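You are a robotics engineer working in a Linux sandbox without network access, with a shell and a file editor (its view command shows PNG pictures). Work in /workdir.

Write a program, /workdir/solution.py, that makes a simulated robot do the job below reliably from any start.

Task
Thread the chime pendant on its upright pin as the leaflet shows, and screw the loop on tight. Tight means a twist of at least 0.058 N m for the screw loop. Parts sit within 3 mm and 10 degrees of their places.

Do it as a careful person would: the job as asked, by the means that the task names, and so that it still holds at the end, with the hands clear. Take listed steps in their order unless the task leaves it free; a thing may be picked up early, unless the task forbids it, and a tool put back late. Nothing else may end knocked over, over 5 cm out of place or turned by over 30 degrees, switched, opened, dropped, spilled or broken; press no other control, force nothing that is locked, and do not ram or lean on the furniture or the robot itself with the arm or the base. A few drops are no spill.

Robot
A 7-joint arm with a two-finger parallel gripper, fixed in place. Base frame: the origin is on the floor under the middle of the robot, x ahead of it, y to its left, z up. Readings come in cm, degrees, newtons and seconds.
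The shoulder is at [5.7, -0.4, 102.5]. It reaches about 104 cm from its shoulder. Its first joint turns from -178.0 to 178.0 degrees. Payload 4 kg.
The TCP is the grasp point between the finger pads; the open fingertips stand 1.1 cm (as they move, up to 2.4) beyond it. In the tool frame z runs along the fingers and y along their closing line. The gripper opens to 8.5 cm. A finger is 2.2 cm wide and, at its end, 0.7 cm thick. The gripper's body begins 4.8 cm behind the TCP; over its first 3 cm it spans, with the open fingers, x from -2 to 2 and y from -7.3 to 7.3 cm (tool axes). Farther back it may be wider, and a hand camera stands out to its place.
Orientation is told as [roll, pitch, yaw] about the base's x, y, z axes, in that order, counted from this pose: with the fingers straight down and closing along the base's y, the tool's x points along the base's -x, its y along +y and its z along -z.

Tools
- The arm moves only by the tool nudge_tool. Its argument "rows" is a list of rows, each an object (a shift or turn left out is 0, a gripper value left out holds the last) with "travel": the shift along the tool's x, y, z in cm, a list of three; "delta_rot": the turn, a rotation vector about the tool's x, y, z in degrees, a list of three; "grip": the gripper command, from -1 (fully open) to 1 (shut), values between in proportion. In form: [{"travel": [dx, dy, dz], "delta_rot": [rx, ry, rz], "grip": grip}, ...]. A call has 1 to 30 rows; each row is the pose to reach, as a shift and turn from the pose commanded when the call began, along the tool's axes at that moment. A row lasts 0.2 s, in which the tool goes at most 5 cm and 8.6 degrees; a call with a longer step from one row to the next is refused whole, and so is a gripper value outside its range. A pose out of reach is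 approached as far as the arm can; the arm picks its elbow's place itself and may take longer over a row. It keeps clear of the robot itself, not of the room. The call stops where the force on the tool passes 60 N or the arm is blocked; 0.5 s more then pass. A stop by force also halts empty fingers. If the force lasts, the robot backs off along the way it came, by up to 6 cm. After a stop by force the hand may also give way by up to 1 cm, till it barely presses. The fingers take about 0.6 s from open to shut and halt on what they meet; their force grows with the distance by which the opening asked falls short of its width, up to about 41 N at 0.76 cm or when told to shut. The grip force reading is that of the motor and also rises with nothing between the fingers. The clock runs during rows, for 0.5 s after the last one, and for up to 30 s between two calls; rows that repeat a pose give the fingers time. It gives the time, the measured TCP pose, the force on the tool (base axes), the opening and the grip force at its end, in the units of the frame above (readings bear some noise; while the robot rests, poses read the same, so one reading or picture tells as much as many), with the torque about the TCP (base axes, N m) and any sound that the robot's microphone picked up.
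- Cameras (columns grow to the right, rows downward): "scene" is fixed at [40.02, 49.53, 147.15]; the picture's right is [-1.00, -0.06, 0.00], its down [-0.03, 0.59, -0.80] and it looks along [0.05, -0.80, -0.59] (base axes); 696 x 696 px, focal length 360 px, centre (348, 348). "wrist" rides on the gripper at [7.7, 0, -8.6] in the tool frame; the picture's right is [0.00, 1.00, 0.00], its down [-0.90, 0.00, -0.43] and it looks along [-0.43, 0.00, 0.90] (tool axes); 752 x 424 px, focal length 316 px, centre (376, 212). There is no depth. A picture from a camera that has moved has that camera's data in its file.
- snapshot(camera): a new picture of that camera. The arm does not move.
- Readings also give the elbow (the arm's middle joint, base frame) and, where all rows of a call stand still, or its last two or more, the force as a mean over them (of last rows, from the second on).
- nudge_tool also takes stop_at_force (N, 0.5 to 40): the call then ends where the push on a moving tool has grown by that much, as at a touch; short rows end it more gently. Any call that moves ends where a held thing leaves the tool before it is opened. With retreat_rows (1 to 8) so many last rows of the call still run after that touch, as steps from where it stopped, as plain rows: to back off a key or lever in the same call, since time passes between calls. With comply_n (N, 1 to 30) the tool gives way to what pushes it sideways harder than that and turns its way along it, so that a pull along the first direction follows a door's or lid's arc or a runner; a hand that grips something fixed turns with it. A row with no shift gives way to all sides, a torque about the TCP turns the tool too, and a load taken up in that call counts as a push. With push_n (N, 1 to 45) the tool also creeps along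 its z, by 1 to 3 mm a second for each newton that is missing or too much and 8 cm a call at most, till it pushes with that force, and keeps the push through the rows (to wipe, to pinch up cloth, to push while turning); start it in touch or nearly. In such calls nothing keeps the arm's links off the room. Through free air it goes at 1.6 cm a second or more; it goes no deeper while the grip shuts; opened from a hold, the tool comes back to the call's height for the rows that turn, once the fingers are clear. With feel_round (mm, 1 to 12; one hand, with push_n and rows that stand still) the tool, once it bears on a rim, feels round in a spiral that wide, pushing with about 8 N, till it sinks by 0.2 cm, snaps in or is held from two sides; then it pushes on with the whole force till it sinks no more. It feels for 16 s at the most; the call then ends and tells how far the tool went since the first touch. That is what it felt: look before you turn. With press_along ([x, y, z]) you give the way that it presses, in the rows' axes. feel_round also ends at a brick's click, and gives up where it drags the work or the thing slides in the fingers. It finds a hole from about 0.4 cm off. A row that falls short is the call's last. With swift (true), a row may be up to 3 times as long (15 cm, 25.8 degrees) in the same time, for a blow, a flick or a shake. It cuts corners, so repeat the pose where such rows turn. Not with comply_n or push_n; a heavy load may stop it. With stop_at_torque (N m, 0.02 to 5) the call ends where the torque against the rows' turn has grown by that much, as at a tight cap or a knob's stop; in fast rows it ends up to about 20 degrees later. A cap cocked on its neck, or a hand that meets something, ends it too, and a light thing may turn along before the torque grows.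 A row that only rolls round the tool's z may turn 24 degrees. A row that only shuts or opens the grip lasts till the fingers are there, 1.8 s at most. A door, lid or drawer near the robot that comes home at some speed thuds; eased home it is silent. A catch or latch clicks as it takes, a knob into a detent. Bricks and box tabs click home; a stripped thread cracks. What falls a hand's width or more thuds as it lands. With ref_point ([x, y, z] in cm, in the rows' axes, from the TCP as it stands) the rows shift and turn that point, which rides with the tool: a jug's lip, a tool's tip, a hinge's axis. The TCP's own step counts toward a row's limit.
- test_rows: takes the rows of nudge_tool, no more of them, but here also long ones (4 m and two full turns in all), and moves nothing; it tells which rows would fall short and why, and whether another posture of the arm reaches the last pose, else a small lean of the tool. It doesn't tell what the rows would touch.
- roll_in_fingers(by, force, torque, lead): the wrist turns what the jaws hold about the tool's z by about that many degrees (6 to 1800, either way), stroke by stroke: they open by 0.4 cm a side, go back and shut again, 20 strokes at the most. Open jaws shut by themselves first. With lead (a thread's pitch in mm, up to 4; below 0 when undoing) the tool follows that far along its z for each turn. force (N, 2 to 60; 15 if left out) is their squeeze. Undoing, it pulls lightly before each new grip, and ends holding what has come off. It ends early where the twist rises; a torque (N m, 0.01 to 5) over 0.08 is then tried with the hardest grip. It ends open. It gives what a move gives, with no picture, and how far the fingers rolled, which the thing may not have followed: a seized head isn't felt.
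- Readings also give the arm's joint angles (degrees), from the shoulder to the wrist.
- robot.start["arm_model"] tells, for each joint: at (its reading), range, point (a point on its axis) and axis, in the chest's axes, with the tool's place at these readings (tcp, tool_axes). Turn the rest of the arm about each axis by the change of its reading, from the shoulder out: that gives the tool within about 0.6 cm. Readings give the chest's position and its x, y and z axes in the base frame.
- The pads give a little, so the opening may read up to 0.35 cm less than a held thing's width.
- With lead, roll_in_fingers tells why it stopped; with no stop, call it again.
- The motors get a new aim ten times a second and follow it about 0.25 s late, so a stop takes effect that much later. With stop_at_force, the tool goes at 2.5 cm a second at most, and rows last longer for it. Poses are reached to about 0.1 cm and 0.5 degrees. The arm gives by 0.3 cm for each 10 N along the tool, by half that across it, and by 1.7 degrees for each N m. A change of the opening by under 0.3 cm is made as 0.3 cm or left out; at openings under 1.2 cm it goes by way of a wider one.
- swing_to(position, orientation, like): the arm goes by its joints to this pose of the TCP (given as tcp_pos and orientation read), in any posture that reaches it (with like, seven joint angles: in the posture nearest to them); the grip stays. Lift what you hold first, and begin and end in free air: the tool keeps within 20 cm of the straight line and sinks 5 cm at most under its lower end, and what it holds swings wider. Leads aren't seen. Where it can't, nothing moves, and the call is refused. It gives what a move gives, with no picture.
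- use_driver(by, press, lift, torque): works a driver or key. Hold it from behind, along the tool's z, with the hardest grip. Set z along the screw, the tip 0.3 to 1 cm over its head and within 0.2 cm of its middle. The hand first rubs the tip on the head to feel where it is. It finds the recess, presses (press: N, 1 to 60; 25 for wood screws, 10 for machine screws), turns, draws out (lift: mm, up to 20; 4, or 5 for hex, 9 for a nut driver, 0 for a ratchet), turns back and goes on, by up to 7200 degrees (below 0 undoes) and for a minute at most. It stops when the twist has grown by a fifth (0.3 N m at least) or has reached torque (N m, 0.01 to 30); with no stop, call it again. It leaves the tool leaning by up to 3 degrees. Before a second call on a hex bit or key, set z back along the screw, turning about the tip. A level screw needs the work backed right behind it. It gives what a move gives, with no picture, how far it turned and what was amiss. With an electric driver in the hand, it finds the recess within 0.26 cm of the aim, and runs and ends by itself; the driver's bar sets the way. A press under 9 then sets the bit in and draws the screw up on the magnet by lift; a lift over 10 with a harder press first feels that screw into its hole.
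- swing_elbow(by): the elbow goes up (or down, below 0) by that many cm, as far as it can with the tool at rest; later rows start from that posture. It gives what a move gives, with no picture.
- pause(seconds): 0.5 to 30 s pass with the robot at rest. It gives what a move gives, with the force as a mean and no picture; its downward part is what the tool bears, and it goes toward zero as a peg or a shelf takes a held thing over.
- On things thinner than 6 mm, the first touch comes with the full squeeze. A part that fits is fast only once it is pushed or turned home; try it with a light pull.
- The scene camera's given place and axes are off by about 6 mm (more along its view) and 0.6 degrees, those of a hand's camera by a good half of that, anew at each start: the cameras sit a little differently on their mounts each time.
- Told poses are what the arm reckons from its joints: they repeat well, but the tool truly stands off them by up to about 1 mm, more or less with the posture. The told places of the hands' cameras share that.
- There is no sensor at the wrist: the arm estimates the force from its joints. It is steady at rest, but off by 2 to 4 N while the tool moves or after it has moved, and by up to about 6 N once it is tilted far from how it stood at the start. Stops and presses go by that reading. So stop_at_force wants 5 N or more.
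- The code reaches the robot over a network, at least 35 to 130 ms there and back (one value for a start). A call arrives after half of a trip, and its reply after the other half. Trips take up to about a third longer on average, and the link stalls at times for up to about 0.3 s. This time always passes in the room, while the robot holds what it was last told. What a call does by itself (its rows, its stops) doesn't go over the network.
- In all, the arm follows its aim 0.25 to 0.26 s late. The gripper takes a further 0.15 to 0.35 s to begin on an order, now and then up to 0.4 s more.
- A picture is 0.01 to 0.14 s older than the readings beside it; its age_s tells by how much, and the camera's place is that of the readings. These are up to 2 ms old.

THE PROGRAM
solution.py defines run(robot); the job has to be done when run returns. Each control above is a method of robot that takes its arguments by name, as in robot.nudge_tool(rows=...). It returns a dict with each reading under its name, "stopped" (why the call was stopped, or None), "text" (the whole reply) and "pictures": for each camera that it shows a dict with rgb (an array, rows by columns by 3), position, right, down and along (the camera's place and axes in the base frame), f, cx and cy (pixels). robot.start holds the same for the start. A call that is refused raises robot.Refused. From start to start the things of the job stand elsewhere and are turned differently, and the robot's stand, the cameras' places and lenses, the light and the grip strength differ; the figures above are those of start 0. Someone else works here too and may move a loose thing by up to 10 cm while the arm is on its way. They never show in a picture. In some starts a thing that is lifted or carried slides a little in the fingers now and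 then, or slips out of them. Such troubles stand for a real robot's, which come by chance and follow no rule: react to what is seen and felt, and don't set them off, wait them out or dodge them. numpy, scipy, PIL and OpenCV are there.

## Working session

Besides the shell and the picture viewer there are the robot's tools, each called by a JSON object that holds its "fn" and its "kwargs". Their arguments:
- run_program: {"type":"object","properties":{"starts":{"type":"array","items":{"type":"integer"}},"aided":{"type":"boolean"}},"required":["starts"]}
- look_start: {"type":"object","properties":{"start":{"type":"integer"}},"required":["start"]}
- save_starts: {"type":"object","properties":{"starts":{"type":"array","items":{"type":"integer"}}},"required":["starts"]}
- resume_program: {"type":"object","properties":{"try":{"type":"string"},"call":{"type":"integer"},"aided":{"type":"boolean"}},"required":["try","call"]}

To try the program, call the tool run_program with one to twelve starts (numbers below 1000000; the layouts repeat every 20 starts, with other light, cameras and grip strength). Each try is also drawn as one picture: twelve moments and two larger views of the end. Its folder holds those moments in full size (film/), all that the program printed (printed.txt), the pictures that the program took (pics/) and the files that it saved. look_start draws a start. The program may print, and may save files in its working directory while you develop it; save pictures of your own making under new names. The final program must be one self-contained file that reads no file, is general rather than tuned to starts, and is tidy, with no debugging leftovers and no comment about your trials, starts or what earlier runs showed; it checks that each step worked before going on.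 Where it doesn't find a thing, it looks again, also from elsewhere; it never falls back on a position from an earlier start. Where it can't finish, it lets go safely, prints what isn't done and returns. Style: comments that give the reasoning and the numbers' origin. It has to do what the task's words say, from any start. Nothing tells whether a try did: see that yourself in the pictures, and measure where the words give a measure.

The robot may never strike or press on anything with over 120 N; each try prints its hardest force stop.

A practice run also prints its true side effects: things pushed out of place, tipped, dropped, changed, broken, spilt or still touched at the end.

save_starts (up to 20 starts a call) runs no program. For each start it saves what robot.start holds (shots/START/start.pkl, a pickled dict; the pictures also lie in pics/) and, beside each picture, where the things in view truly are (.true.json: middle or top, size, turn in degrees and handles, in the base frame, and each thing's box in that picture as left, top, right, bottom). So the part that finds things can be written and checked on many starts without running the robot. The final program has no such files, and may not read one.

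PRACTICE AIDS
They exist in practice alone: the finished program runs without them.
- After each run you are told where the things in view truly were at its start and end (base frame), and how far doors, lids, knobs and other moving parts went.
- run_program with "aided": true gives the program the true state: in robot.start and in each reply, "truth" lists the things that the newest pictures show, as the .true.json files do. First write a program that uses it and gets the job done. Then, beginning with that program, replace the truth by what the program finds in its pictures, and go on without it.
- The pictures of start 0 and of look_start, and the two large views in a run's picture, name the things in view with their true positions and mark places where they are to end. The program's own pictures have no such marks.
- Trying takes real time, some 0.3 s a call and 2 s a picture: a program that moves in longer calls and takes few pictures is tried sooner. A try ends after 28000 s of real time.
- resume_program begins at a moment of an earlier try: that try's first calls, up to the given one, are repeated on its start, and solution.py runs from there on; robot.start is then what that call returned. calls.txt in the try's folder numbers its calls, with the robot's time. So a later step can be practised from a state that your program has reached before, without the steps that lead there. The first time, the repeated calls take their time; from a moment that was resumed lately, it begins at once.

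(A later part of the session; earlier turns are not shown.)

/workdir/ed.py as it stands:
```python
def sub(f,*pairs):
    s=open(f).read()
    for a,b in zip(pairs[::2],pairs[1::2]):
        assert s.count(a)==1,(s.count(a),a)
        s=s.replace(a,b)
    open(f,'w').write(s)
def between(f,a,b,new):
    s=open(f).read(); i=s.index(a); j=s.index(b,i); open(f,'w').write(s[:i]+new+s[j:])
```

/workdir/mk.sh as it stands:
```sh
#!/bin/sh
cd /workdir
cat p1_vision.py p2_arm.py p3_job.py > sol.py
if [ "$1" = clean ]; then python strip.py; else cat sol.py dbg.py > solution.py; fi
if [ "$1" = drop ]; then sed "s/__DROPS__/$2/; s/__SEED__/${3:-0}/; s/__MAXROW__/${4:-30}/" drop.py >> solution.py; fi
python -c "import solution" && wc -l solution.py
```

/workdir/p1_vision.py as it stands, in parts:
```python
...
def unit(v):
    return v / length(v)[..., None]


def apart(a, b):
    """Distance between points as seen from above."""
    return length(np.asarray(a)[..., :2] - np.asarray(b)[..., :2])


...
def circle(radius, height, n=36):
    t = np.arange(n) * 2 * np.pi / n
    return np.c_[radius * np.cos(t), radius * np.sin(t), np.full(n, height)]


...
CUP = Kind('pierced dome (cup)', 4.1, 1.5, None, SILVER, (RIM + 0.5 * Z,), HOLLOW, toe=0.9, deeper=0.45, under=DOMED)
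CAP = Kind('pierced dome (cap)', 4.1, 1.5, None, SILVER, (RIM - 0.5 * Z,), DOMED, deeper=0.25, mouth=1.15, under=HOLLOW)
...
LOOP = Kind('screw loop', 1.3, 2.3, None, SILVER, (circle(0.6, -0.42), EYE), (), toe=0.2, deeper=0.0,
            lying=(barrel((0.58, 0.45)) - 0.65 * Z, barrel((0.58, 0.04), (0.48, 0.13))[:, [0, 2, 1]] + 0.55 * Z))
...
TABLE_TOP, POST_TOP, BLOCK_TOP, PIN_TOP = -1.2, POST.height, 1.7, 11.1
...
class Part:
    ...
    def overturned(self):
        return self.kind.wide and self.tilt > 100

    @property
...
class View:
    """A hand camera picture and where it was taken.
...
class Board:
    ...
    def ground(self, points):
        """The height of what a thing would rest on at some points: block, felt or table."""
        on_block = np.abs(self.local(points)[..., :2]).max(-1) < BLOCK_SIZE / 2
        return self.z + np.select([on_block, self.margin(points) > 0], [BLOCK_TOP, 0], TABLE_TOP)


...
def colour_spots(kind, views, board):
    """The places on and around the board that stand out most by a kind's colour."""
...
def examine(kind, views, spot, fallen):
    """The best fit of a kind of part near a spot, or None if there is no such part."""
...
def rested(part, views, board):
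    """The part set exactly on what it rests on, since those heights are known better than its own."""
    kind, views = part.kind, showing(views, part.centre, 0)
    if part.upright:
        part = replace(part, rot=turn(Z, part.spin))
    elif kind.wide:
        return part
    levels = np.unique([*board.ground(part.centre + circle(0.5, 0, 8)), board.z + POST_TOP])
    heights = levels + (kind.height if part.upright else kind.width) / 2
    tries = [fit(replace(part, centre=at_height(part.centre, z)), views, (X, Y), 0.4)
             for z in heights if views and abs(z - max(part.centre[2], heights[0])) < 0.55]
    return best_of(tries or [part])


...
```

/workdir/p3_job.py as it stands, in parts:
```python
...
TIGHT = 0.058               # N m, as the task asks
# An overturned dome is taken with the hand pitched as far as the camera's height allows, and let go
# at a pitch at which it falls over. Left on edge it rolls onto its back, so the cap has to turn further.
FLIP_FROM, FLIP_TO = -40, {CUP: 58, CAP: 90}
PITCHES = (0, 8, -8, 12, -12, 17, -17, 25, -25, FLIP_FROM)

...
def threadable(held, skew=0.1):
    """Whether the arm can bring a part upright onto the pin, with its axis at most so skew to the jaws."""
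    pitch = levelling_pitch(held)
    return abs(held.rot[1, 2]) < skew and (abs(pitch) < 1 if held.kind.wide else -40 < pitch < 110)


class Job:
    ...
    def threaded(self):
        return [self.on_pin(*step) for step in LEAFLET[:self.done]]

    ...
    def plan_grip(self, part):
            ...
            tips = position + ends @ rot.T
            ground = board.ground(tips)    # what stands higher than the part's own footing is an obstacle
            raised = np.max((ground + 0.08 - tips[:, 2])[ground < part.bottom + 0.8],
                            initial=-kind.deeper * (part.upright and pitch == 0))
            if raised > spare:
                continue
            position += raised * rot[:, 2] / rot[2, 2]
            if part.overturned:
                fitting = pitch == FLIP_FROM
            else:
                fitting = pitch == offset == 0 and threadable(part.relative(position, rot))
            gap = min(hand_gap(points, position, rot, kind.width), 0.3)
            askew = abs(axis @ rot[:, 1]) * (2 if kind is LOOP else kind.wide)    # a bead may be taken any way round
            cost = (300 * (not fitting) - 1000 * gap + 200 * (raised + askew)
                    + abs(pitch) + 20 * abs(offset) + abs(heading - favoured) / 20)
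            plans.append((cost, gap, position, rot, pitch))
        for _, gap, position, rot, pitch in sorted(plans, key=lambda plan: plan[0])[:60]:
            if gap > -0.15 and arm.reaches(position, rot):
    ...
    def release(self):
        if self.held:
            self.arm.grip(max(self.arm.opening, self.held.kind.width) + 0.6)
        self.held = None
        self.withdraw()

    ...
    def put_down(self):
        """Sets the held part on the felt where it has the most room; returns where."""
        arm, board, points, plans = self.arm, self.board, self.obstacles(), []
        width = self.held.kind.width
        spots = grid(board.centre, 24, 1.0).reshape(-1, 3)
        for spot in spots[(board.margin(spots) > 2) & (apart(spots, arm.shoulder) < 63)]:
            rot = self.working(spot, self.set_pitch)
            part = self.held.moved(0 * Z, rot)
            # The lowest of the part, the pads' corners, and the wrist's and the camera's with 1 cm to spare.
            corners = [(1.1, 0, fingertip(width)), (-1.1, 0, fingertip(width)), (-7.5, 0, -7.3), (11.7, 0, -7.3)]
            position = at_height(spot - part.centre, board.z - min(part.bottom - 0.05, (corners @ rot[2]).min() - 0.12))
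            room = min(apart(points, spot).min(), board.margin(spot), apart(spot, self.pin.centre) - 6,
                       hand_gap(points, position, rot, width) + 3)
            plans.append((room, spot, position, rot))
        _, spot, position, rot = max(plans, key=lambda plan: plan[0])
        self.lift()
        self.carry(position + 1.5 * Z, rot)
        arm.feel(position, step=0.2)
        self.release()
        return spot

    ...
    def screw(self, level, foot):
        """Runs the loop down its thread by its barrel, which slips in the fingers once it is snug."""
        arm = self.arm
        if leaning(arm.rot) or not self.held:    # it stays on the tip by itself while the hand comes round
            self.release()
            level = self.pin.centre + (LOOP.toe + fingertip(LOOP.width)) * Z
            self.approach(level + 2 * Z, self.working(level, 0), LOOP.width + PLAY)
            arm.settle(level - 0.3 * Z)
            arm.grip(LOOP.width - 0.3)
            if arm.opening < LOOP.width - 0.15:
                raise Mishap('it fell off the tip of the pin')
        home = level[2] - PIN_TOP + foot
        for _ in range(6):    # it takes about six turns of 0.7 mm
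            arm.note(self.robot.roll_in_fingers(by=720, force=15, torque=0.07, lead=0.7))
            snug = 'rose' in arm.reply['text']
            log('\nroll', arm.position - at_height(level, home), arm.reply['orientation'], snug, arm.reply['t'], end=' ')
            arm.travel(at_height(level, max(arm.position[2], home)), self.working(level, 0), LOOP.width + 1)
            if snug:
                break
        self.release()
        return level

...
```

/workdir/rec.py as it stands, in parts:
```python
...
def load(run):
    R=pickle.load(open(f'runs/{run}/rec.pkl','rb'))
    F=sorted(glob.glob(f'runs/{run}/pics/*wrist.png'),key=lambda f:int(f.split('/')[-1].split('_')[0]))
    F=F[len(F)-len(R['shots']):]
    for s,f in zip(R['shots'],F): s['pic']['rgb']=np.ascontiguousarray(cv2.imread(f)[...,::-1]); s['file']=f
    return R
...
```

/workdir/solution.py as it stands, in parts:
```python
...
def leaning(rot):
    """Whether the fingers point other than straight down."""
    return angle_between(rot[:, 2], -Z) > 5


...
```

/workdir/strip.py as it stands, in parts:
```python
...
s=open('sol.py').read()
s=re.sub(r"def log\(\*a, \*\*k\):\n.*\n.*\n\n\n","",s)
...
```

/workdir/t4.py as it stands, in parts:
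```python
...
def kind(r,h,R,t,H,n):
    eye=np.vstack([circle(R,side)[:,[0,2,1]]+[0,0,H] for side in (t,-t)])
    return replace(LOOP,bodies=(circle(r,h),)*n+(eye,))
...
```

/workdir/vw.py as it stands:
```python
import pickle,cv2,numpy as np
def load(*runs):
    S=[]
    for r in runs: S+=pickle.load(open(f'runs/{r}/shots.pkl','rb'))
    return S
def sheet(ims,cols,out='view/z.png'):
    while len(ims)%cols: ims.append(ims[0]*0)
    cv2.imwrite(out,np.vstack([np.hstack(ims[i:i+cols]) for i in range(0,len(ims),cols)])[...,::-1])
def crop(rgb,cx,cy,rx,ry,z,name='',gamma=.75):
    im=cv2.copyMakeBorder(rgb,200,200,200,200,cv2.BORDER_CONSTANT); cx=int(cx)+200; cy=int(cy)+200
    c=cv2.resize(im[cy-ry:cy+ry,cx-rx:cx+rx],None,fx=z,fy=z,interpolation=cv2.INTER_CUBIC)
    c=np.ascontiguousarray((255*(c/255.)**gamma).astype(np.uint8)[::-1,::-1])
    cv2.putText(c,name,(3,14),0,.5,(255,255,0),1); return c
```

View /workdir/view/z.png

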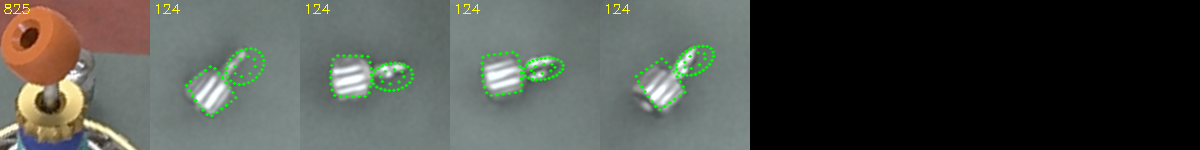

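```bash
cd /workdir && python - <<'E'
from ed import *
sub('p1_vision.py',
"""    levels = np.unique([*board.ground(part.centre + circle(0.5, 0, 8)), board.z + POST_TOP])
""","""    post = [board.z + POST_TOP] * bool(part.upright)    # a part that lies would roll off it
    levels = np.unique([*board.ground(part.centre + circle(0.5, 0, 8)), *post])
""")
E
./mk.sh; cat > u38.py <<'E'
from rec import *
from sol import *
D=pickle.load(open('loops.pkl','rb'))
for d in D:
    c0=d['shots'][0]['call']
    if (d['run'][:3],c0) not in (('051',124),): continue
    c=np.array(d['truth']['centre']); board=Board(*d['board']); views=[View(s['pic'],d['mount'],d['drift'],board.balance) for s in d['shots']]
    spots=[p for p in colour_spots(LOOP,views,board) if apart(p,c)<1.5]
    p=examine(LOOP,views,spots[0],True); q=rested(p,views,board)
    print(p.centre-c,p.tilt,p.score,q.centre-c,q.score, board.z)
E
python u38.py; cat res.py; cat ld.py; cat lg.sh
```

```text
1490 solution.py
[-0.13 -0.21  0.56] 78.15195712224111 1.1462013566028726 [-0.13 -0.21  0.56] 1.1462013566028726 91.1296120795214


# ---- resume harness
_i2 = Job.__init__
def _i3(self, robot):
    _i2(self, robot); self.done = __DONE__
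    self.posts = [np.array([x, y, POST_TOP]) + circle(POST.width / 2, 0, 8) + shift for x, y, bar in
                  [(-5.5, 8, 0), (-5.5, -8, 0), (4, 10, 0), (-5.5, 18.5, 0), (4, 18.5, 1), (4, -10, 1), (-5.5, -13.2, 0), (.4, -18.5, 0), (-5.5, 13.2, 0), (-5.5, -18.5, 0), (6.2, -18.5, 0), (-6.2, 0, 0)]
                  for shift in lattice((X, 2 * bar, 0.5))]
Job.__init__ = _i3
def run2(robot):
    job = Job(robot)
    try:
        job.arm.grip(3); job.arm.rise(min(job.arm.position[2] + 6, 112))
        job.prepare(job.overview())
        if job.done == 11: job.loose = []
        for step in LEAFLET[job.done:__UPTO__]:
            job.add(*step); job.done += 1
        print('ok')
    except (Failure, Mishap) as f: print('FAIL', f)
_run = run2


# ---- repeated drops of the loop
_rng = np.random.default_rng(__SEED__); _last = [False]
class Done(Exception): pass
_feel = Arm.feel
def _f(self, goal, step=0.4):
    job = JOB[0]
    if step == 0.15:
        for t in self.reply.get('truth') or []:
            if 'loop' in t['name']: log('<over', np.round(np.array(t['centre']) - job.pin.centre, 1), t['tilt'], end='> ')
        log('\nSUCCESS after', job.tries + 1)
        if not _last[0]: raise Done
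    return _feel(self, goal, step)
Arm.feel = _f
def run3(robot):
    job = Job(robot); arm = job.arm
    arm.grip(3); arm.rise(min(arm.position[2] + 6, 112))
    job.prepare(job.overview()); job.loose = []
    for n in range(__COUNT__):
        _last[0] = n == __COUNT__ - 1
        try: job.add(*LEAFLET[11]); print('ok'); return
        except Done: pass
        except Failure as f: print('FAIL', f); return
        arm.travel(arm.aim + 3 * Z, step=1)
        spot = job.board.centre + [_rng.uniform(-4, 2), _rng.choice([-1, 1]) * _rng.uniform(7, 14), _rng.uniform(5, 9)]
        job.approach(at_height(spot, job.board.z + CRUISE), job.working(spot, 0)); arm.travel(spot); arm.grip(3); job.held = None; job.withdraw()
        log('DROP', spot - job.board.centre)
_run = run3
#!/bin/sh
for d in "$@"; do echo == $d; tail -n +2 runs/$d/log.txt | grep -v '^$' | sed 's/move<_m<//; s/the force on the tool.*//; s/stopped in row/row/; s/h<//' | grep -v '^plan 0.3 [0-9]* 0 0.0 hover[^A-Z]* pitch 0 [^A-Z]* True$' | cut -c1-240; done
```

```bash
cd /workdir && python - <<'E'
from ed import *
sub('p1_vision.py',
"""abs(z - max(part.centre[2], heights[0])) < 0.55]""","""abs(z - max(part.centre[2], heights[0])) < (0.55 if post else 0.8)]""")
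E
./mk.sh; python u38.py; ./mk.sh; sed 's/__DONE__/11/; s/__UPTO__/12/' res.py >> solution.py; sed 's/__SEED__/1/; s/__COUNT__/8/' ld.py >> solution.py; python -c "import solution"
```

```text
1490 solution.py
[-0.13 -0.21  0.56] 78.15195712224111 1.1462013566028726 [ 0.03 -0.07 -0.12] 0.6980206759462116 91.1296120795214
1490 solution.py
```

{"fn": "resume_program", "kwargs": {"try": "048_start138", "call": 320, "aided": true}}

```text
start 138: the program ran to its end; ended at 3163 s after 1147 calls; force stops 0; side effects: none; picture: runs/054_start138/film.png
truly, at the start (base frame, cm): carnelian bead middle [55.0, -2.0, 92.3], turned -90.0 degrees; fluted spacer middle [55.0, -18.0, 92.1], turned -90.0 degrees; pierced dome middle [64.5, 0.0, 92.6], turned -90.0 degrees; chime ball middle [55.0, 8.5, 92.6], turned -90.0 degrees; gilt band middle [64.5, 8.5, 92.3], turned -90.0 degrees; pierced dome middle [64.5, -20.0, 92.6], turned -90.0 degrees; lapis bead middle [55.0, 3.2, 92.3], turned -90.0 degrees; fluted spacer middle [55.0, -28.5, 92.1], turned -90.0 degrees; screw loop middle [54.3, -10.0, 93.0], turned -90.0 degrees; pendant pin middle [60.5, -10.0, 96.8], turned -90.0 degrees; bead board middle [60.5, -10.0, 91.4], turned -90.0 degrees
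truly, at the end (base frame, cm): fluted spacer middle [60.6, -10.0, 94.3], turned -11.0 degrees; pierced dome middle [60.5, -10.1, 95.3], turned -33.0 degrees; chime ball middle [60.6, -10.0, 95.7], turned -45.0 degrees; gilt band middle [60.5, -10.1, 96.2], turned -40.0 degrees; pierced dome middle [60.5, -10.1, 97.0], turned -13.0 degrees; fluted spacer middle [60.5, -10.0, 98.0], turned -3.0 degrees; turquoise bead middle [60.5, -10.0, 98.8], turned -7.0 degrees; lapis bead middle [60.5, -10.0, 99.7], turned -46.0 degrees; fluted spacer middle [60.5, -10.1, 100.4], turned -15.0 degrees; carnelian bead middle [60.5, -10.1, 101.1], turned -19.0 degrees; screw loop middle [60.5, -10.0, 102.7], turned 125.0 degrees; bead board middle [60.5, -10.0, 91.4], turned -90.0 degrees; pendant leaflet middle [79.5, -9.2, 102.0], turned -90.0 degrees; binding wire spool middle [81.0, -32.5, 92.5], turned -90.0 degrees; medium doming die middle [81.0, 17.0, 92.6], turned -90.0 degrees; hand file middle [88.0, -42.5, 91.1], turned -86.0 degrees
truly, parts that move: spark button slides from 0 (shut) to 5 (open) mm: -0 at the start, -0 to -0 on the way, -0 at the end
Step 12, screw loop: it has to be set down for a better grip.
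Step 12, screw loop: it has to be set down for a better grip.
Step 12, screw loop: it has to be set down for a better grip.
Step 12, screw loop: it has to be set down for a better grip.
Step 12, screw loop: it has to be set down for a better grip.
Step 12, screw loop: it moved in the fingers.
Step 12, screw loop: something is in the way of the fingers.
Step 12, screw loop: it fell off the tip of the pin.
Step 12, screw loop: it has to be set down for a better grip.
Step 12, screw loop: it fell off the tip of the pin.
Step 12, screw loop: it has to be set down for a better grip.
ok
```

```bash
cd /workdir && ./lg.sh 054_start138 | grep -v "short\|eye None\|^roll" | cut -c1-200
```

```text
== 054_start138
found screw loop [ 55.04 -11.02  91.79] 96 [-0.51 -0.86 -0.1 ] 1.39
plan 0.14 272 17 0.75 0.52 hover screw loop [-0.03 -0.03] 2.03 grip [0.75 0.   2.44] 2.03 0.36 13 
MISHAP 78 it has to be set down for a better grip
found screw loop [59.33  0.83 91.79] 90 [-0.1   0.99  0.  ] 1.48
plan 0.3 275 0 0.0 -0.0 hover screw loop [-0.01 -0.1 ] 1.99 grip [ 0.03 -0.    1.92] 1.99 1.28 15 slide -0.04 pitch 82 tip [-0.02 -0.05  0.22] 0.8 <over [0.1 0.1 1.8] 9> 
SUCCESS after 2
DROP [-0.93  8.01  8.79]
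found screw loop [59.4  -1.7  91.79] 99 [-0.08 -0.98 -0.16] 1.77
plan 0.3 267 0 0.0 -0.0 hover screw loop [-0.07 -0.16] 1.32 grip [0.02 0.   1.92] 1.32 1.28 14 
MISHAP 186 it has to be set down for a better grip
found screw loop [60.32  3.18 91.79] 78 [-0.11  0.97  0.21] 1.38
plan 0.3 273 0 0.0 -0.0 hover screw loop [-0.06 -0.17] 1.82 grip [0.   0.   1.87] 1.82 1.28 19 slide 0.04 pitch 86 tip [-0.02 -0.03  0.23] 0.93 <over [0.1 0.1 1.8] 4> 
SUCCESS after 2
DROP [-2.13  9.96  8.31]
found screw loop [58.14  0.41 91.79] 114 [-0.05 -0.91 -0.41] 1.63
plan 0.3 266 0 0.0 -0.0 hover screw loop [-0.04 -0.14] 1.21 grip [ 0.   -0.    1.94] 1.21 1.28 20 
MISHAP 290 it has to be set down for a better grip
found screw loop [60.3   3.23 91.79] 80 [-0.1   0.98  0.17] 1.47
plan 0.3 273 0 0.0 -0.0 hover screw loop [-0.07 -0.16] 1.83 grip [0.01 0.   1.88] 1.83 1.28 15 slide 0.04 pitch 85 tip [-0.01 -0.1   0.21] 0.98 <over [ 0.1 -0.   1.7] 4> 
SUCCESS after 2
DROP [-1.54  7.19  8.01]
found screw loop [58.84 -2.51 91.79] 100 [ 0.05 -0.98 -0.17] 1.77
plan 0.3 276 0 0.0 -0.0 hover screw loop [-0.02 -0.15] 1.35 grip [-0.    0.    1.88] 1.35 1.28 15 
MISHAP 394 it has to be set down for a better grip
found screw loop [60.33  3.21 91.79] 81 [-0.11  0.98  0.15] 1.53
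plan 0.3 273 0 0.0 -0.0 hover screw loop [-0.05 -0.18] 1.71 grip [0.04 0.   1.9 ] 1.71 1.28 20 slide 0.04 pitch 83 tip [ 0.   -0.07  0.22] 0.71 <over [ 0.1 -0.   1.8] 7> 
SUCCESS after 2
DROP [-0.77  9.31  8.15]
found screw loop [59.49 -0.22 91.79] 99 [-0.04 -0.99 -0.16] 1.7
plan 0.3 268 0 0.0 -0.0 hover screw loop [-0.04 -0.16] 1.7 grip [-0.04 -0.    1.93] 1.7 1.28 16 
MISHAP 500 it has to be set down for a better grip
found screw loop [60.26  3.1  91.79] 84 [-0.1   0.99  0.1 ] 1.57
plan 0.3 273 0 0.0 -0.0 hover screw loop [-0.05 -0.08] 1.63 grip [0.03 0.   1.9 ] 1.63 1.28 14 slide 0.04 pitch 86 tip [-0.01 -0.07  0.23] 1.06 <over [ 0.1 -0.   1.7] 5> 
SUCCESS after 2
DROP [-2.18 -7.94  6.61]
found screw loop [ 58.18 -17.56  91.79] 97 [-0.41 -0.91 -0.12] 1.79
plan 0.3 84 0 0.0 -0.0 hover screw loop [-0.01 -0.01] 1.7 grip [0.03 0.   1.83] 1.7 1.28 15 slide 0.12 
MISHAP 614 it moved in the fingers
found screw loop [60.3   3.14 91.79] 96 [ 0.06 -0.99 -0.11] 1.71
plan 0.3 90 0 0.0 -0.0 hover screw loop [-0.03 -0.03] 1.69 grip [-0.04 -0.    1.9 ] 1.69 1.28 15 slide -0.08 pitch 89 tip [-0.01 -0.1   0.2 ] 1.03 <over [ 0.1 -0.   1.8] 1> 
SUCCESS after 2
DROP [-2.78 -8.84  8.  ]
found screw loop [ 57.47 -18.55  91.79] 102 [-0.3  -0.93 -0.22] 1.73
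plan 0.3 92 0 0.0 -0.0 hover screw loop [-0.06 -0.01] 2.25 grip [0.06 0.   2.02] 2.25 1.28 19 slide 0.00 pitch 95 tip [-0.03 -0.06  0.21] 0.88 <over [ 0.1 -0.1  1.7] 5> 
SUCCESS after 1
DROP [ -2.32 -13.87   8.85]
found screw loop [ 58.16 -23.06  92.29] 0 [0. 0. 1.] 1.23
plan 0.3 20 0 0.0 -0.0 hover screw loop [ 0.12 -0.09] 1.37   stop 776 feel<_f<pick<add<run3 [58.33, -23.28, 94.72] [-0.4, -0.4, 1.7] 2.48 row 7: 
  stop 778 feel<_f<pick<add<run3 [58.31, -23.07, 94.76] [-1.0, -0.7, 0.4] 2.48 row 3: 
MISHAP 778 something is in the way of the fingers
found screw loop [ 58.02 -23.54  91.79] 104 [-0.3  -0.92 -0.25] 1.61
plan 0.3 96 0 0.0 -0.0 hover screw loop [-0.07 -0.07] 2.01 grip [0.01 0.   1.91] 2.01 1.33 15 slide -0.04 pitch 95 tip [ 0.   -0.11  0.2 ] 0.93 <over [ 0.2 -0.3  1.7] 1> 
SUCCESS after 2
MISHAP 833 it fell off the tip of the pin
found screw loop [ 64.86 -17.21  91.79] 87 [-0.27  0.96  0.05] 1.81
plan 0.3 122 0 0.0 -0.0 hover screw loop [-0.11 -0.01] 1.8 grip [-0.01  0.    1.94] 1.8 1.28 15 
MISHAP 877 it has to be set down for a better grip
found screw loop [60.29  3.27 91.79] 78 [-0.14  0.97  0.21] 1.55
plan 0.3 275 0 0.0 -0.0 hover screw loop [ 0.   -0.18] 1.88 grip [-0.01 -0.    1.95] 1.88 1.28 15 slide -0.04 pitch 85 tip [-0.02 -0.06  0.19] 1.08 <over [-0.   0.1  1.9] 5> 
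SUCCESS after 4
MISHAP 944 it fell off the tip of the pin
found screw loop [59.24 -5.22 92.29] 0 [0. 0. 1.] 1.26
plan 0.3 260 -17 0.75 -0.0 hover screw loop [-0.03 -0.11] 1.6 grip [0.58 0.   1.59] 1.6 1.28 19 
MISHAP 986 it has to be set down for a better grip
found screw loop [ 59.31 -23.87  92.29] 0 [0. 0. 1.] 1.32
plan 0.3 140 0 0.0 -0.0 hover screw loop [-0.04  0.  ] 1.72 grip [ 0.04 -0.    1.46] 1.72 1.28 20 slide 0.00 pitch 0 tip [ 0.02 -0.05  0.  ] 1.39 <over [-0.  -0.1  1.6] 1> 
SUCCESS after 6
eye (array([ 0.09, -0.08,  0.23]), 61, np.float64(1.26))
twist 0.008 0.32 0; twist 0.043 0.32 0; twist 0.062 0.32 0; twist 0.073 0.32 0; twist 0.068 0.32 0; twist 0.220 0.32 0; twist 0.068 0.32 0; twist 0.150 0.36 0; 
```

```bash
cd /workdir && cat rec.py | head -60; cat dbg.py | head -70
```

```text
import pickle,glob,cv2,numpy as np
from vw import sheet
np.set_printoptions(suppress=True,linewidth=220,precision=2)
def load(run):
    R=pickle.load(open(f'runs/{run}/rec.pkl','rb'))
    F=sorted(glob.glob(f'runs/{run}/pics/*wrist.png'),key=lambda f:int(f.split('/')[-1].split('_')[0]))
    F=F[len(F)-len(R['shots']):]
    for s,f in zip(R['shots'],F): s['pic']['rgb']=np.ascontiguousarray(cv2.imread(f)[...,::-1]); s['file']=f
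    return R
def truth_pin(R):
    for s in R['shots']:
        for t in s['truth'] or []:
            if t['name']=='bead board': return np.array(t['centre'][:2])
def face(v,P,half,n=300,gamma=.7):
    d=(P-v.eye)/np.linalg.norm(P-v.eye); a=v.rot[:,0]-d*(d@v.rot[:,0]) if abs(d[2])>.985 else np.cross([0,0,1],d); a=-a/np.linalg.norm(a); b=np.cross(d,a)
    g=(np.arange(n)+.5)/n*2*half-half; Q=P+g[None,:,None]*a+g[:,None,None]*b
    uv=v.pixel(Q).astype(np.float32); im=cv2.remap(v.rgb,uv[...,0],uv[...,1],cv2.INTER_CUBIC)
    im=(255*np.clip(im/max(np.percentile(im,99.5),1),0,1)**gamma).astype(np.uint8)
    def to(px):
        X=v.ray(px); X=v.eye+X*(((P-v.eye)@d)/(X@d))[...,None]-P
        return (np.stack([X@a,X@b],-1)+half)/(2*half)*n-.5
    return np.ascontiguousarray(im),to
def dots(im,uv,col=(0,255,0),r=1):
    for p in uv: cv2.circle(im,tuple(int(round(x*16)) for x in p),r*16,col,-1,cv2.LINE_AA,4)
def label(im,t): cv2.putText(im,t,(3,13),0,.45,(255,255,0),1); return im


# ---- development recorder
import pickle as _pk, sys as _sys
_run = run
class _Rec:
    def __init__(s, r): s._r = r; s.start = r.start; s.Refused = r.Refused; s.shots = []; s.last = r.start; s.calls = []
    def __getattr__(s, n):
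        f = getattr(s._r, n)
        def g(**k):
            r = f(**k); fr = _sys._getframe(1); st = []
            while fr and fr.f_code.co_name != 'run': st.append(fr.f_code.co_name); fr = fr.f_back
            where = '<'.join(x for x in st if not x.startswith('<'))
            if n == 'snapshot':
                s.shots.append(dict(name=where, step=getattr(JOB[0], 'done', None) if JOB else None, pic={a: b for a, b in r['pictures']['wrist'].items() if a != 'rgb'}, truth=r.get('truth'), last={a: b for a, b in s.last.items() if a not in ('pictures', 'truth')}, call=len(s.calls) + 1))
            else:
                s.last = r
                if r.get('stopped'): log('  stop', len(s.calls) + 1, where, r['tcp_pos'], r['force'], r['width'], r['stopped'][:60])
            s.calls.append((n, where, k, {a: b for a, b in r.items() if a != 'pictures'}))
            return r
        return g
JOB = []
_init = Job.__init__
def _i(self, robot): JOB.append(self); _init(self, robot)
Job.__init__ = _i
_move = Arm.move
def _m(self, *p, **k):
    ok = _move(self, *p, **k)
    if not ok and not self.reply['stopped']: log('  short', len(self.robot.calls), np.round(p[-1], 1), self.position, self.reply['orientation'], self.reply['joint angles'])
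    return ok
Arm.move = _m
def run(robot):
    np.set_printoptions(suppress=True, linewidth=200, precision=2)
    rec = _Rec(robot)
    try: _run(rec)
    finally:
        j = JOB[0]
        _pk.dump(dict(shots=rec.shots, calls=rec.calls, mount=getattr(j, 'mount', None), drift=getattr(j, 'drift', None), board=(lambda b: b and (b.centre, b.yaw, b.balance))(getattr(j, 'board', None))), open('rec.pkl', 'wb'))
```

```bash
cd /workdir && sed -n '815,836p;925,946p' runs/054_start138/calls.txt | cut -c1-260
```

```text
815 1654.8 s nudge_tool
816 1654.9 s snapshot
817 1656.2 s nudge_tool
818 1658.6 s nudge_tool
819 1660.1 s nudge_tool
820 1660.2 s snapshot
821 1662.0 s nudge_tool
822 1663.3 s nudge_tool
823 1664.9 s nudge_tool
824 1668.6 s nudge_tool
825 1672.2 s nudge_tool
826 1674.1 s nudge_tool
827 1676.8 s nudge_tool
828 1678.2 s nudge_tool
829 1680.1 s nudge_tool
830 1682.9 s nudge_tool
831 1683.0 s snapshot
832 1685.5 s nudge_tool
833 1685.7 s snapshot
834 1688.1 s nudge_tool
835 1688.3 s snapshot
836 1690.8 s nudge_tool
925 1909.7 s nudge_tool
926 1911.0 s nudge_tool
927 1912.4 s nudge_tool
928 1914.3 s nudge_tool
929 1914.4 s test_rows
930 1918.0 s nudge_tool
931 1919.7 s nudge_tool
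932 1919.8 s snapshot
933 1921.3 s nudge_tool
934 1921.4 s snapshot
935 1923.3 s nudge_tool
936 1923.4 s test_rows
937 1925.0 s nudge_tool
938 1928.5 s nudge_tool
939 1930.5 s nudge_tool
940 1933.2 s nudge_tool
941 1934.4 s nudge_tool
942 1936.3 s nudge_tool
943 1939.1 s nudge_tool
944 1939.2 s snapshot
945 1941.7 s nudge_tool
946 1941.8 s snapshot
```

```bash
cd /workdir && cat > u39.py <<'E'
from rec import *
R=load('054_start138')
for i,(n,w,k,r) in enumerate(R['calls'],1):
    if 812<=i<=834 or 918<=i<=945:
        t=[t for t in r.get('truth') or [] if 'loop' in t['name']]
        print(i,n[:5],w[:34],r.get('tcp_pos'),r.get('orientation'),r.get('width'),r.get('force'),r.get('sound') or '',t and (t[0]['centre'],t[0]['tilt']))
E
python u39.py
```

```text
812 test_ reaches<eased<approach<carry<threa None None None None  ([60.5, -17.2, 108.6], 95)
813 nudge move<_m<travel<approach<carry<thre [57.13, -5.71, 110.37] [175.9, 85.0, -83.0] 1.28 [-2.7, -3.4, 0.6]  ([57.5, -7.4, 110.7], 1)
814 nudge move<_m<travel<approach<carry<thre [57.01, -5.87, 98.83] [173.1, 85.1, -85.9] 1.28 [-2.7, -2.7, 0.9]  ([57.4, -7.6, 99.1], 1)
815 snaps picture<view<thread<add<run3 None None None None  ([57.4, -7.6, 99.1], 1)
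816 nudge move<_m<travel<thread<add<run3 [61.99, -4.89, 98.83] [173.4, 85.1, -85.5] 1.28 [-2.9, -4.0, -0.1]  ([62.4, -6.6, 99.1], 1)
817 snaps picture<view<thread<add<run3 None None None None  ([62.4, -6.6, 99.1], 1)
818 test_ reaches<eased<rise<thread<add<run3 None None None None  ([62.4, -6.6, 99.1], 1)
819 nudge move<_m<rise<thread<add<run3 [61.95, -4.9, 104.83] [173.2, 85.0, -85.8] 1.28 [-2.8, -3.6, 0.5]  ([62.4, -6.6, 105.1], 1)
820 nudge move<_m<travel<thread<add<run3 [60.09, -8.56, 104.87] [173.5, 85.1, -85.5] 1.28 [-2.9, -3.3, 0.9]  ([60.5, -10.3, 105.1], 1)
821 nudge move<_m<travel<settle<thread<add<r [60.14, -8.57, 103.64] [173.2, 85.1, -85.7] 1.28 [-3.5, -3.3, 1.5]  ([60.6, -10.3, 103.9], 1)
822 nudge move<_m<feel<_f<thread<add<run3 [60.14, -8.57, 103.17] [173.7, 85.0, -85.3] 1.28 [-3.2, -4.1, 4.6]  ([60.6, -10.3, 103.4], 1)
823 nudge grip<release<screw<add<run3 [60.13, -8.58, 103.05] [173.5, 84.9, -85.5] 1.89 [-3.3, -3.8, 1.9]  ([64.7, -17.4, 91.9], 90)
824 nudge move<_m<travel<withdraw<release<sc [59.42, -4.69, 102.69] [173.7, 85.0, -85.3] 1.89 [-2.4, -3.9, 0.9]  ([64.9, -17.3, 91.8], 90)
825 test_ reaches<eased<rise<withdraw<releas None None None None  ([64.9, -17.3, 91.8], 90)
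826 nudge move<_m<rise<withdraw<release<scre [59.46, -4.68, 106.36] [173.7, 85.0, -85.2] 1.89 [-2.8, -2.6, 0.3]  ([64.9, -17.3, 91.8], 90)
827 test_ reaches<eased<rise<approach<screw< None None None None  ([64.9, -17.3, 91.8], 90)
828 nudge move<_m<rise<approach<screw<add<ru [59.43, -4.66, 110.31] [173.6, 85.0, -85.3] 1.89 [-2.1, -2.8, 0.3]  ([64.9, -17.3, 91.8], 90)
829 nudge move<_m<travel<approach<screw<add< [60.44, -9.94, 110.32] [0.2, 0.1, 79.6] 2.48 [-0.9, -0.2, -0.3]  ([64.9, -17.3, 91.8], 90)
830 nudge move<_m<travel<approach<screw<add< [60.45, -9.95, 106.93] [0.2, 0.2, 79.6] 2.48 [-0.9, 0.2, -0.2]  ([64.9, -17.3, 91.8], 90)
831 nudge move<_m<travel<settle<screw<add<ru [60.42, -9.9, 104.59] [0.2, 0.2, 79.6] 2.48 [-1.2, -0.2, -0.2]  ([64.9, -17.3, 91.8], 90)
832 nudge move<_m<settle<screw<add<run3 [60.47, -9.95, 104.54] [0.2, 0.2, 79.5] 2.48 [-0.8, -0.7, 0.2]  ([64.9, -17.3, 91.8], 90)
833 nudge grip<screw<add<run3 [60.46, -9.96, 104.55] [-0.1, -0.2, 79.5] 0.92 [-0.5, -0.3, 0.2]  ([64.9, -17.3, 91.8], 90)
834 nudge move<_m<rise<withdraw<release<reco [60.43, -9.98, 106.38] [-0.1, -0.2, 79.6] 0.92 [-0.5, 0.0, 0.7]  ([64.9, -17.3, 91.8], 90)
918 nudge move<_m<rise<approach<carry<thread [60.41, -2.86, 110.39] [0.0, -0.1, -81.9] 1.28 [-0.2, 0.1, -0.3]  ([60.5, -2.9, 108.5], 90)
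919 test_ reaches<eased<approach<carry<threa None None None None  ([60.5, -2.9, 108.5], 90)
920 nudge move<_m<travel<approach<carry<thre [58.79, -4.01, 110.36] [0.0, 0.0, -171.4] 1.28 [-0.2, 0.1, -0.7]  ([58.9, -4.1, 108.5], 90)
921 nudge move<_m<travel<approach<carry<thre [57.22, -5.11, 110.39] [0.3, 85.4, 99.0] 1.28 [-3.0, -2.4, 0.0]  ([57.6, -6.9, 110.3], 5)
922 nudge move<_m<travel<approach<carry<thre [57.19, -5.17, 99.68] [0.1, 85.3, 98.8] 1.28 [-2.2, -1.5, 0.3]  ([57.6, -7.0, 99.6], 5)
923 snaps picture<view<thread<add<run3 None None None None  ([57.6, -7.0, 99.6], 5)
924 nudge move<_m<travel<thread<add<run3 [62.1, -4.4, 99.66] [0.4, 85.3, 98.9] 1.28 [-3.1, -2.5, -0.3]  ([62.5, -6.2, 99.5], 5)
925 snaps picture<view<thread<add<run3 None None None None  ([62.5, -6.3, 99.5], 5)
926 test_ reaches<eased<rise<thread<add<run3 None None None None  ([62.5, -6.3, 99.5], 5)
927 nudge move<_m<rise<thread<add<run3 [62.1, -4.43, 105.31] [0.5, 85.3, 99.0] 1.28 [-2.9, -2.5, 0.1]  ([62.4, -6.3, 105.2], 5)
928 nudge move<_m<travel<thread<add<run3 [60.18, -8.1, 105.28] [0.4, 85.3, 98.8] 1.28 [-2.5, -1.7, 0.4]  ([60.5, -9.9, 105.2], 5)
929 nudge move<_m<travel<settle<thread<add<r [60.09, -8.14, 104.09] [0.7, 85.3, 99.2] 1.28 [-2.5, -2.3, 1.1]  ([60.4, -10.0, 104.0], 5)
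930 nudge move<_m<settle<thread<add<run3 [60.21, -8.04, 104.11] [0.6, 85.3, 99.1] 1.28 [-3.3, -2.2, 1.9]  ([60.6, -9.9, 104.0], 5)
931 nudge move<_m<settle<thread<add<run3 [60.1, -8.13, 104.08] [0.6, 85.3, 99.1] 1.28 [-3.7, -1.7, 1.5]  ([60.5, -10.0, 104.0], 5)
932 nudge move<_m<settle<thread<add<run3 [60.19, -8.08, 104.12] [0.6, 85.3, 99.1] 1.28 [-3.8, -2.4, 1.3]  ([60.5, -9.9, 104.0], 5)
933 nudge move<_m<settle<thread<add<run3 [60.07, -8.03, 104.17] [0.5, 85.3, 99.0] 1.28 [-3.4, -2.3, 0.6]  ([60.4, -9.9, 104.1], 5)
934 nudge move<_m<feel<_f<thread<add<run3 [60.07, -8.03, 103.55] [0.1, 85.4, 98.6] 1.28 [-3.7, -1.9, 3.8]  ([60.4, -9.9, 103.5], 5)
935 nudge grip<release<screw<add<run3 [60.05, -8.01, 103.43] [0.4, 85.4, 98.9] 1.89 [-3.6, -2.1, 1.4]  ([59.3, -5.3, 92.3], 0)
936 nudge move<_m<travel<withdraw<release<sc [59.51, -4.07, 103.83] [0.4, 85.4, 98.8] 1.89 [-2.2, -2.0, 0.8]  ([59.3, -5.3, 92.3], 0)
937 test_ reaches<eased<rise<withdraw<releas None None None None  ([59.3, -5.3, 92.3], 0)
938 nudge move<_m<rise<withdraw<release<scre [59.47, -4.14, 106.28] [0.1, 85.4, 98.5] 1.89 [-1.8, -1.1, -0.1]  ([59.3, -5.3, 92.3], 0)
939 test_ reaches<eased<rise<approach<screw< None None None None  ([59.3, -5.3, 92.3], 0)
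940 nudge move<_m<rise<approach<screw<add<ru [59.51, -4.15, 110.38] [0.2, 85.4, 98.6] 1.89 [-1.7, -2.4, 0.5]  ([59.3, -5.3, 92.3], 0)
941 nudge move<_m<travel<approach<screw<add< [60.46, -9.92, 110.3] [0.1, 0.1, 79.7] 2.48 [-0.6, -0.4, 0.1]  ([59.3, -5.3, 92.3], 0)
942 nudge move<_m<travel<approach<screw<add< [60.42, -9.95, 106.91] [0.1, 0.1, 79.7] 2.48 [-1.4, -0.7, -0.5]  ([59.3, -5.3, 92.3], 0)
943 nudge move<_m<travel<settle<screw<add<ru [60.45, -9.98, 104.55] [0.1, 0.1, 79.6] 2.48 [-1.5, 0.3, 0.6]  ([59.3, -5.3, 92.3], 0)
944 nudge grip<screw<add<run3 [60.45, -9.98, 104.55] [0.1, 0.1, 79.6] 0.95 [-1.6, 0.2, 0.4]  ([59.3, -5.3, 92.3], 0)
945 nudge move<_m<rise<withdraw<release<reco [60.43, -9.98, 106.4] [0.1, 0.1, 79.7] 0.95 [-1.2, -0.3, -1.1]  ([59.3, -5.3, 92.3], 0)
```

```bash
cd /workdir && cp p3_job.py p3_before_stand.py && cp p1_vision.py p1_before_stand.py && python - <<'E'
from ed import *
sub('p1_vision.py',
"""        return self.kind.wide and self.tilt > 100
""","""        \"\"\"Whether it has to be turned over or stood up on the felt before it can be threaded.\"\"\"
        return not self.upright if self.kind is LOOP else self.kind.wide and self.tilt > 100
""")
sub('p3_job.py',
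"""# An overturned dome is taken with the hand pitched as far as the camera's height allows, and let go
# at a pitch at which it falls over. Left on edge it rolls onto its back, so the cap has to turn further.
FLIP_FROM, FLIP_TO = -40, {CUP: 58, CAP: 90}
""","""# An overturned part is taken with the hand pitched as far as the camera's height allows, and let go at a
# pitch at which it lands right. Left on edge a dome rolls onto its back, so the cap has to turn further.
FLIP_FROM, FLIP_TO = -40, {CUP: 58, CAP: 90, LOOP: 52}
""",
"""(abs(pitch) < 1 if held.kind.wide else -40 < pitch < 110)""","""(abs(pitch) < 1 if held.kind.wide or held.kind is LOOP else -40 < pitch < 110)""",
"""                fitting = pitch == FLIP_FROM
""","""                fitting = pitch == FLIP_FROM and (kind.wide or axis @ rot[:, 0] > 0.6)    # the eye is to come up
""",
"""            plans.append((room, spot, position, rot))
""","""            # A part that lies is taken up with the camera at its top end, which should point away from the pin.
            plans.append((room + 2 * part.rot[:2, 2] @ unit(spot - self.pin.centre)[:2], spot, position, rot))
""",
"""        if leaning(arm.rot) or not self.held:    # it stays on the tip by itself while the hand comes round
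            self.release()
""","""        if not self.held:    # it was left on the tip
""")
E
./mk.sh; sed 's/__DONE__/11/; s/__UPTO__/12/' res.py >> solution.py; sed 's/__SEED__/1/; s/__COUNT__/6/' ld.py >> solution.py; python -c "import solution"
```

```text
1491 solution.py
```

{"fn": "resume_program", "kwargs": {"try": "048_start138", "call": 320, "aided": true}}

```text
start 138: the program ran to its end; ended at 2382 s after 798 calls; force stops 0; side effects: none; picture: runs/055_start138/film.png
truly, at the start (base frame, cm): carnelian bead middle [55.0, -2.0, 92.3], turned -90.0 degrees; fluted spacer middle [55.0, -18.0, 92.1], turned -90.0 degrees; pierced dome middle [64.5, 0.0, 92.6], turned -90.0 degrees; chime ball middle [55.0, 8.5, 92.6], turned -90.0 degrees; gilt band middle [64.5, 8.5, 92.3], turned -90.0 degrees; pierced dome middle [64.5, -20.0, 92.6], turned -90.0 degrees; lapis bead middle [55.0, 3.2, 92.3], turned -90.0 degrees; fluted spacer middle [55.0, -28.5, 92.1], turned -90.0 degrees; screw loop middle [54.3, -10.0, 93.0], turned -90.0 degrees; pendant pin middle [60.5, -10.0, 96.8], turned -90.0 degrees; bead board middle [60.5, -10.0, 91.4], turned -90.0 degrees
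truly, at the end (base frame, cm): pierced dome middle [60.5, -10.1, 95.3], turned -31.0 degrees; chime ball middle [60.5, -10.1, 95.7], turned -48.0 degrees; gilt band middle [60.5, -10.1, 96.2], turned -38.0 degrees; pierced dome middle [60.5, -10.1, 97.0], turned -12.0 degrees; fluted spacer middle [60.5, -10.0, 98.0], turned -2.0 degrees; turquoise bead middle [60.5, -10.1, 98.8], turned -5.0 degrees; lapis bead middle [60.5, -10.1, 99.7], turned -44.0 degrees; fluted spacer middle [60.5, -10.0, 100.4], turned -12.0 degrees; carnelian bead middle [60.5, -10.0, 101.1], turned -15.0 degrees; screw loop middle [60.5, -10.0, 102.7], turned 158.0 degrees; bead board middle [60.5, -10.0, 91.4], turned -90.0 degrees; pendant leaflet middle [79.5, -9.2, 102.0], turned -90.0 degrees; binding wire spool middle [81.0, -32.5, 92.5], turned -90.0 degrees; medium doming die middle [81.0, 17.0, 92.6], turned -90.0 degrees; hand file middle [88.0, -42.5, 91.1], turned -86.0 degrees; parts dish middle [80.5, -43.0, 90.9], turned -90.0 degrees
truly, parts that move: spark button slides from 0 (shut) to 5 (open) mm: -0 at the start, -0 to -0 on the way, -0 at the end
Step 12, screw loop: the fingers did not close on its width.
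Step 12, screw loop: the fingers did not close on its width.
Step 12, screw loop: the fingers did not close on its width.
Step 12, screw loop: it had to be pushed into the open.
Step 12, screw loop: it has to be set down for a better grip.
Step 12, screw loop: it has to be set down for a better grip.
Step 12, screw loop: it has to be set down for a better grip.
Step 12, screw loop: it moved in the fingers.
ok
```

```bash
cd /workdir && ./lg.sh 055_start138 | grep -v "short\|eye None\|^roll" | cut -c1-200
```

```text
== 055_start138
found screw loop [ 55.04 -11.01  91.77] 96 [-0.51 -0.85 -0.11] 1.5
plan 0.3 180 17 -0.75 0.06 hover screw loop [-0.08 -0.02] 2.21 
MISHAP 82 the fingers did not close on its width
found screw loop [ 55.   -11.09  91.77] 87 [-0.51 -0.86  0.04] 1.45
plan 0.21 272 17 0.75 0.52 hover screw loop [-0.05  0.04] 2.18 
MISHAP 130 the fingers did not close on its width
found screw loop [ 55.39 -10.05  92.27] 0 [0. 0. 1.] 1.24
plan 0.3 170 17 -0.75 0.0 hover screw loop [-0.06 -0.18] 1.25   stop 159 feel<_f<pick<add<run3 [55.17, -10.22, 94.69] [-0.6, -0.7, 0.8] 2.48 row 7: 
MISHAP 167 the fingers did not close on its width
found screw loop [ 57.71 -11.7   91.77] 91 [ 0.17 -0.99 -0.02] 1.82
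plan 0.3 51 -17 -0.75 0.52 sweep [-2.56 -1.87  0.65] [-3.85  0.28  2.68] [ 0.24  0.   -0.97] 11   stop 204 feel<_f<sweep<pick<add<run3 [56.47, -10.46, 94.04] [-1.7, 0.3, 3.8] 0.36 row 5: 
  stop 206 feel<_f<sweep<pick<add<run3 [56.41, -10.84, 94.02] [-1.3, 1.2, 2.1] 0.36 row 4: 
  stop 208 feel<_f<sweep<pick<add<run3 [56.49, -11.39, 93.97] [-0.6, -0.2, 1.3] 0.36 row 5: 
  stop 210 feel<_f<sweep<pick<add<run3 [56.45, -11.8, 93.81] [-0.3, -0.8, 1.0] 0.36 row 4: 
MISHAP 211 it had to be pushed into the open
found screw loop [ 58.56 -14.31  91.77] 92 [ 0.46 -0.89 -0.04] 1.88
plan 0.29 133 -25 -0.0 0.43 hover screw loop [-0.1   0.15] 1.84 grip [-0.04  0.    2.34] 1.84 1.28 18 
MISHAP 263 it has to be set down for a better grip
found screw loop [ 59.24 -23.99  91.77] 94 [-0.46 -0.89 -0.07] 2.22
plan 0.27 88 -40 0.75 0.1 hover screw loop [0. 0.] 2.22 grip [0.67 0.   2.09] 2.22 1.28 21 
MISHAP 304 it has to be set down for a better grip
found screw loop [59.32  2.27 92.27] 0 [0. 0. 1.] 1.41
plan 0.3 20 0 0.0 -0.0 hover screw loop [0.01 0.01] 1.55 grip [0.04 0.   1.32] 1.55 1.33 19 slide 0.00 pitch 0 tip [0.01 0.   0.  ] 1.4 <over [-0.1 -0.1  1.6] 2> 
SUCCESS after 7
DROP [-0.93  8.01  8.79]
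found screw loop [57.39 -2.53 91.77] 88 [-0.98 -0.2   0.03] 2.19
plan 0.27 15 -40 0.75 0.1 hover screw loop [0. 0.] 2.19 grip [0.76 0.   1.99] 2.19 1.33 20 
MISHAP 400 it has to be set down for a better grip
found screw loop [59.25  2.38 92.27] 0 [0. 0. 1.] 1.46
plan 0.3 80 0 0.0 -0.0 hover screw loop [ 0.01 -0.04] 1.48 grip [0.02 0.   1.48] 1.48 1.33 18 slide 0.00 pitch 0 tip [-0.02 -0.04  0.  ] 1.26 <over [ 0.  -0.   1.6] 1> 
SUCCESS after 2
DROP [-2.13  9.96  8.31]
found screw loop [58.24  0.13 92.27] 0 [0. 0. 1.] 1.39
plan 0.3 20 0 0.0 -0.0 hover screw loop [ 0.04 -0.03] 1.76 grip [0.03 0.   1.49] 1.76 1.28 20 slide 0.00 pitch 0 tip [-0.02 -0.03  0.  ] 1.37 <over [ 0.  -0.   1.5] 0> 
SUCCESS after 1
DROP [-1.54  7.19  8.01]
found screw loop [58.74 -2.58 92.27] 0 [0. 0. 1.] 1.28
plan 0.3 40 0 0.0 -0.0 hover screw loop [ 0.   -0.04] 1.6 grip [-0.02  0.    1.52] 1.6 1.28 19 slide -0.12 
MISHAP 556 it moved in the fingers
found screw loop [60.23  3.16 92.27] 0 [0. 0. 1.] 1.22
plan 0.3 80 0 0.0 -0.0 hover screw loop [-0.03 -0.01] 1.57 grip [ 0.04 -0.    1.48] 1.57 1.28 20 slide 0.00 pitch 0 tip [-0.02 -0.01  0.  ] 1.35 <over [ 0.  -0.   1.6] 0> 
SUCCESS after 2
DROP [-0.77  9.31  8.15]
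found screw loop [59.48 -0.54 92.27] 0 [0. 0. 1.] 1.22
plan 0.3 20 0 0.0 -0.0 hover screw loop [ 0.02 -0.06] 1.62 grip [ 0.02 -0.    1.54] 1.62 1.28 14 slide 0.00 pitch 0 tip [0.02 0.02 0.  ] 1.33 <over [ 0.  -0.   1.6] 0> 
SUCCESS after 1
DROP [-2.18 -7.94  6.61]
found screw loop [ 58.08 -17.86  92.27] 0 [0. 0. 1.] 1.38
plan 0.3 30 0 0.0 -0.0 hover screw loop [ 0.07 -0.01] 1.87 grip [ 0.01 -0.    1.5 ] 1.87 1.28 20 slide -0.04 pitch 0 tip [0.01 0.01 0.  ] 1.4 <over [ 0.  -0.1  1.4] 0> 
SUCCESS after 1
eye (array([0.09, 0.11, 0.16]), 64, np.float64(1.25))
twist 0.048 0.32 0; twist 0.040 0.32 0; twist 0.065 0.32 0; twist 0.273 0.32 0; twist 0.037 0.32 0; twist 0.260 0.32 0; 
```

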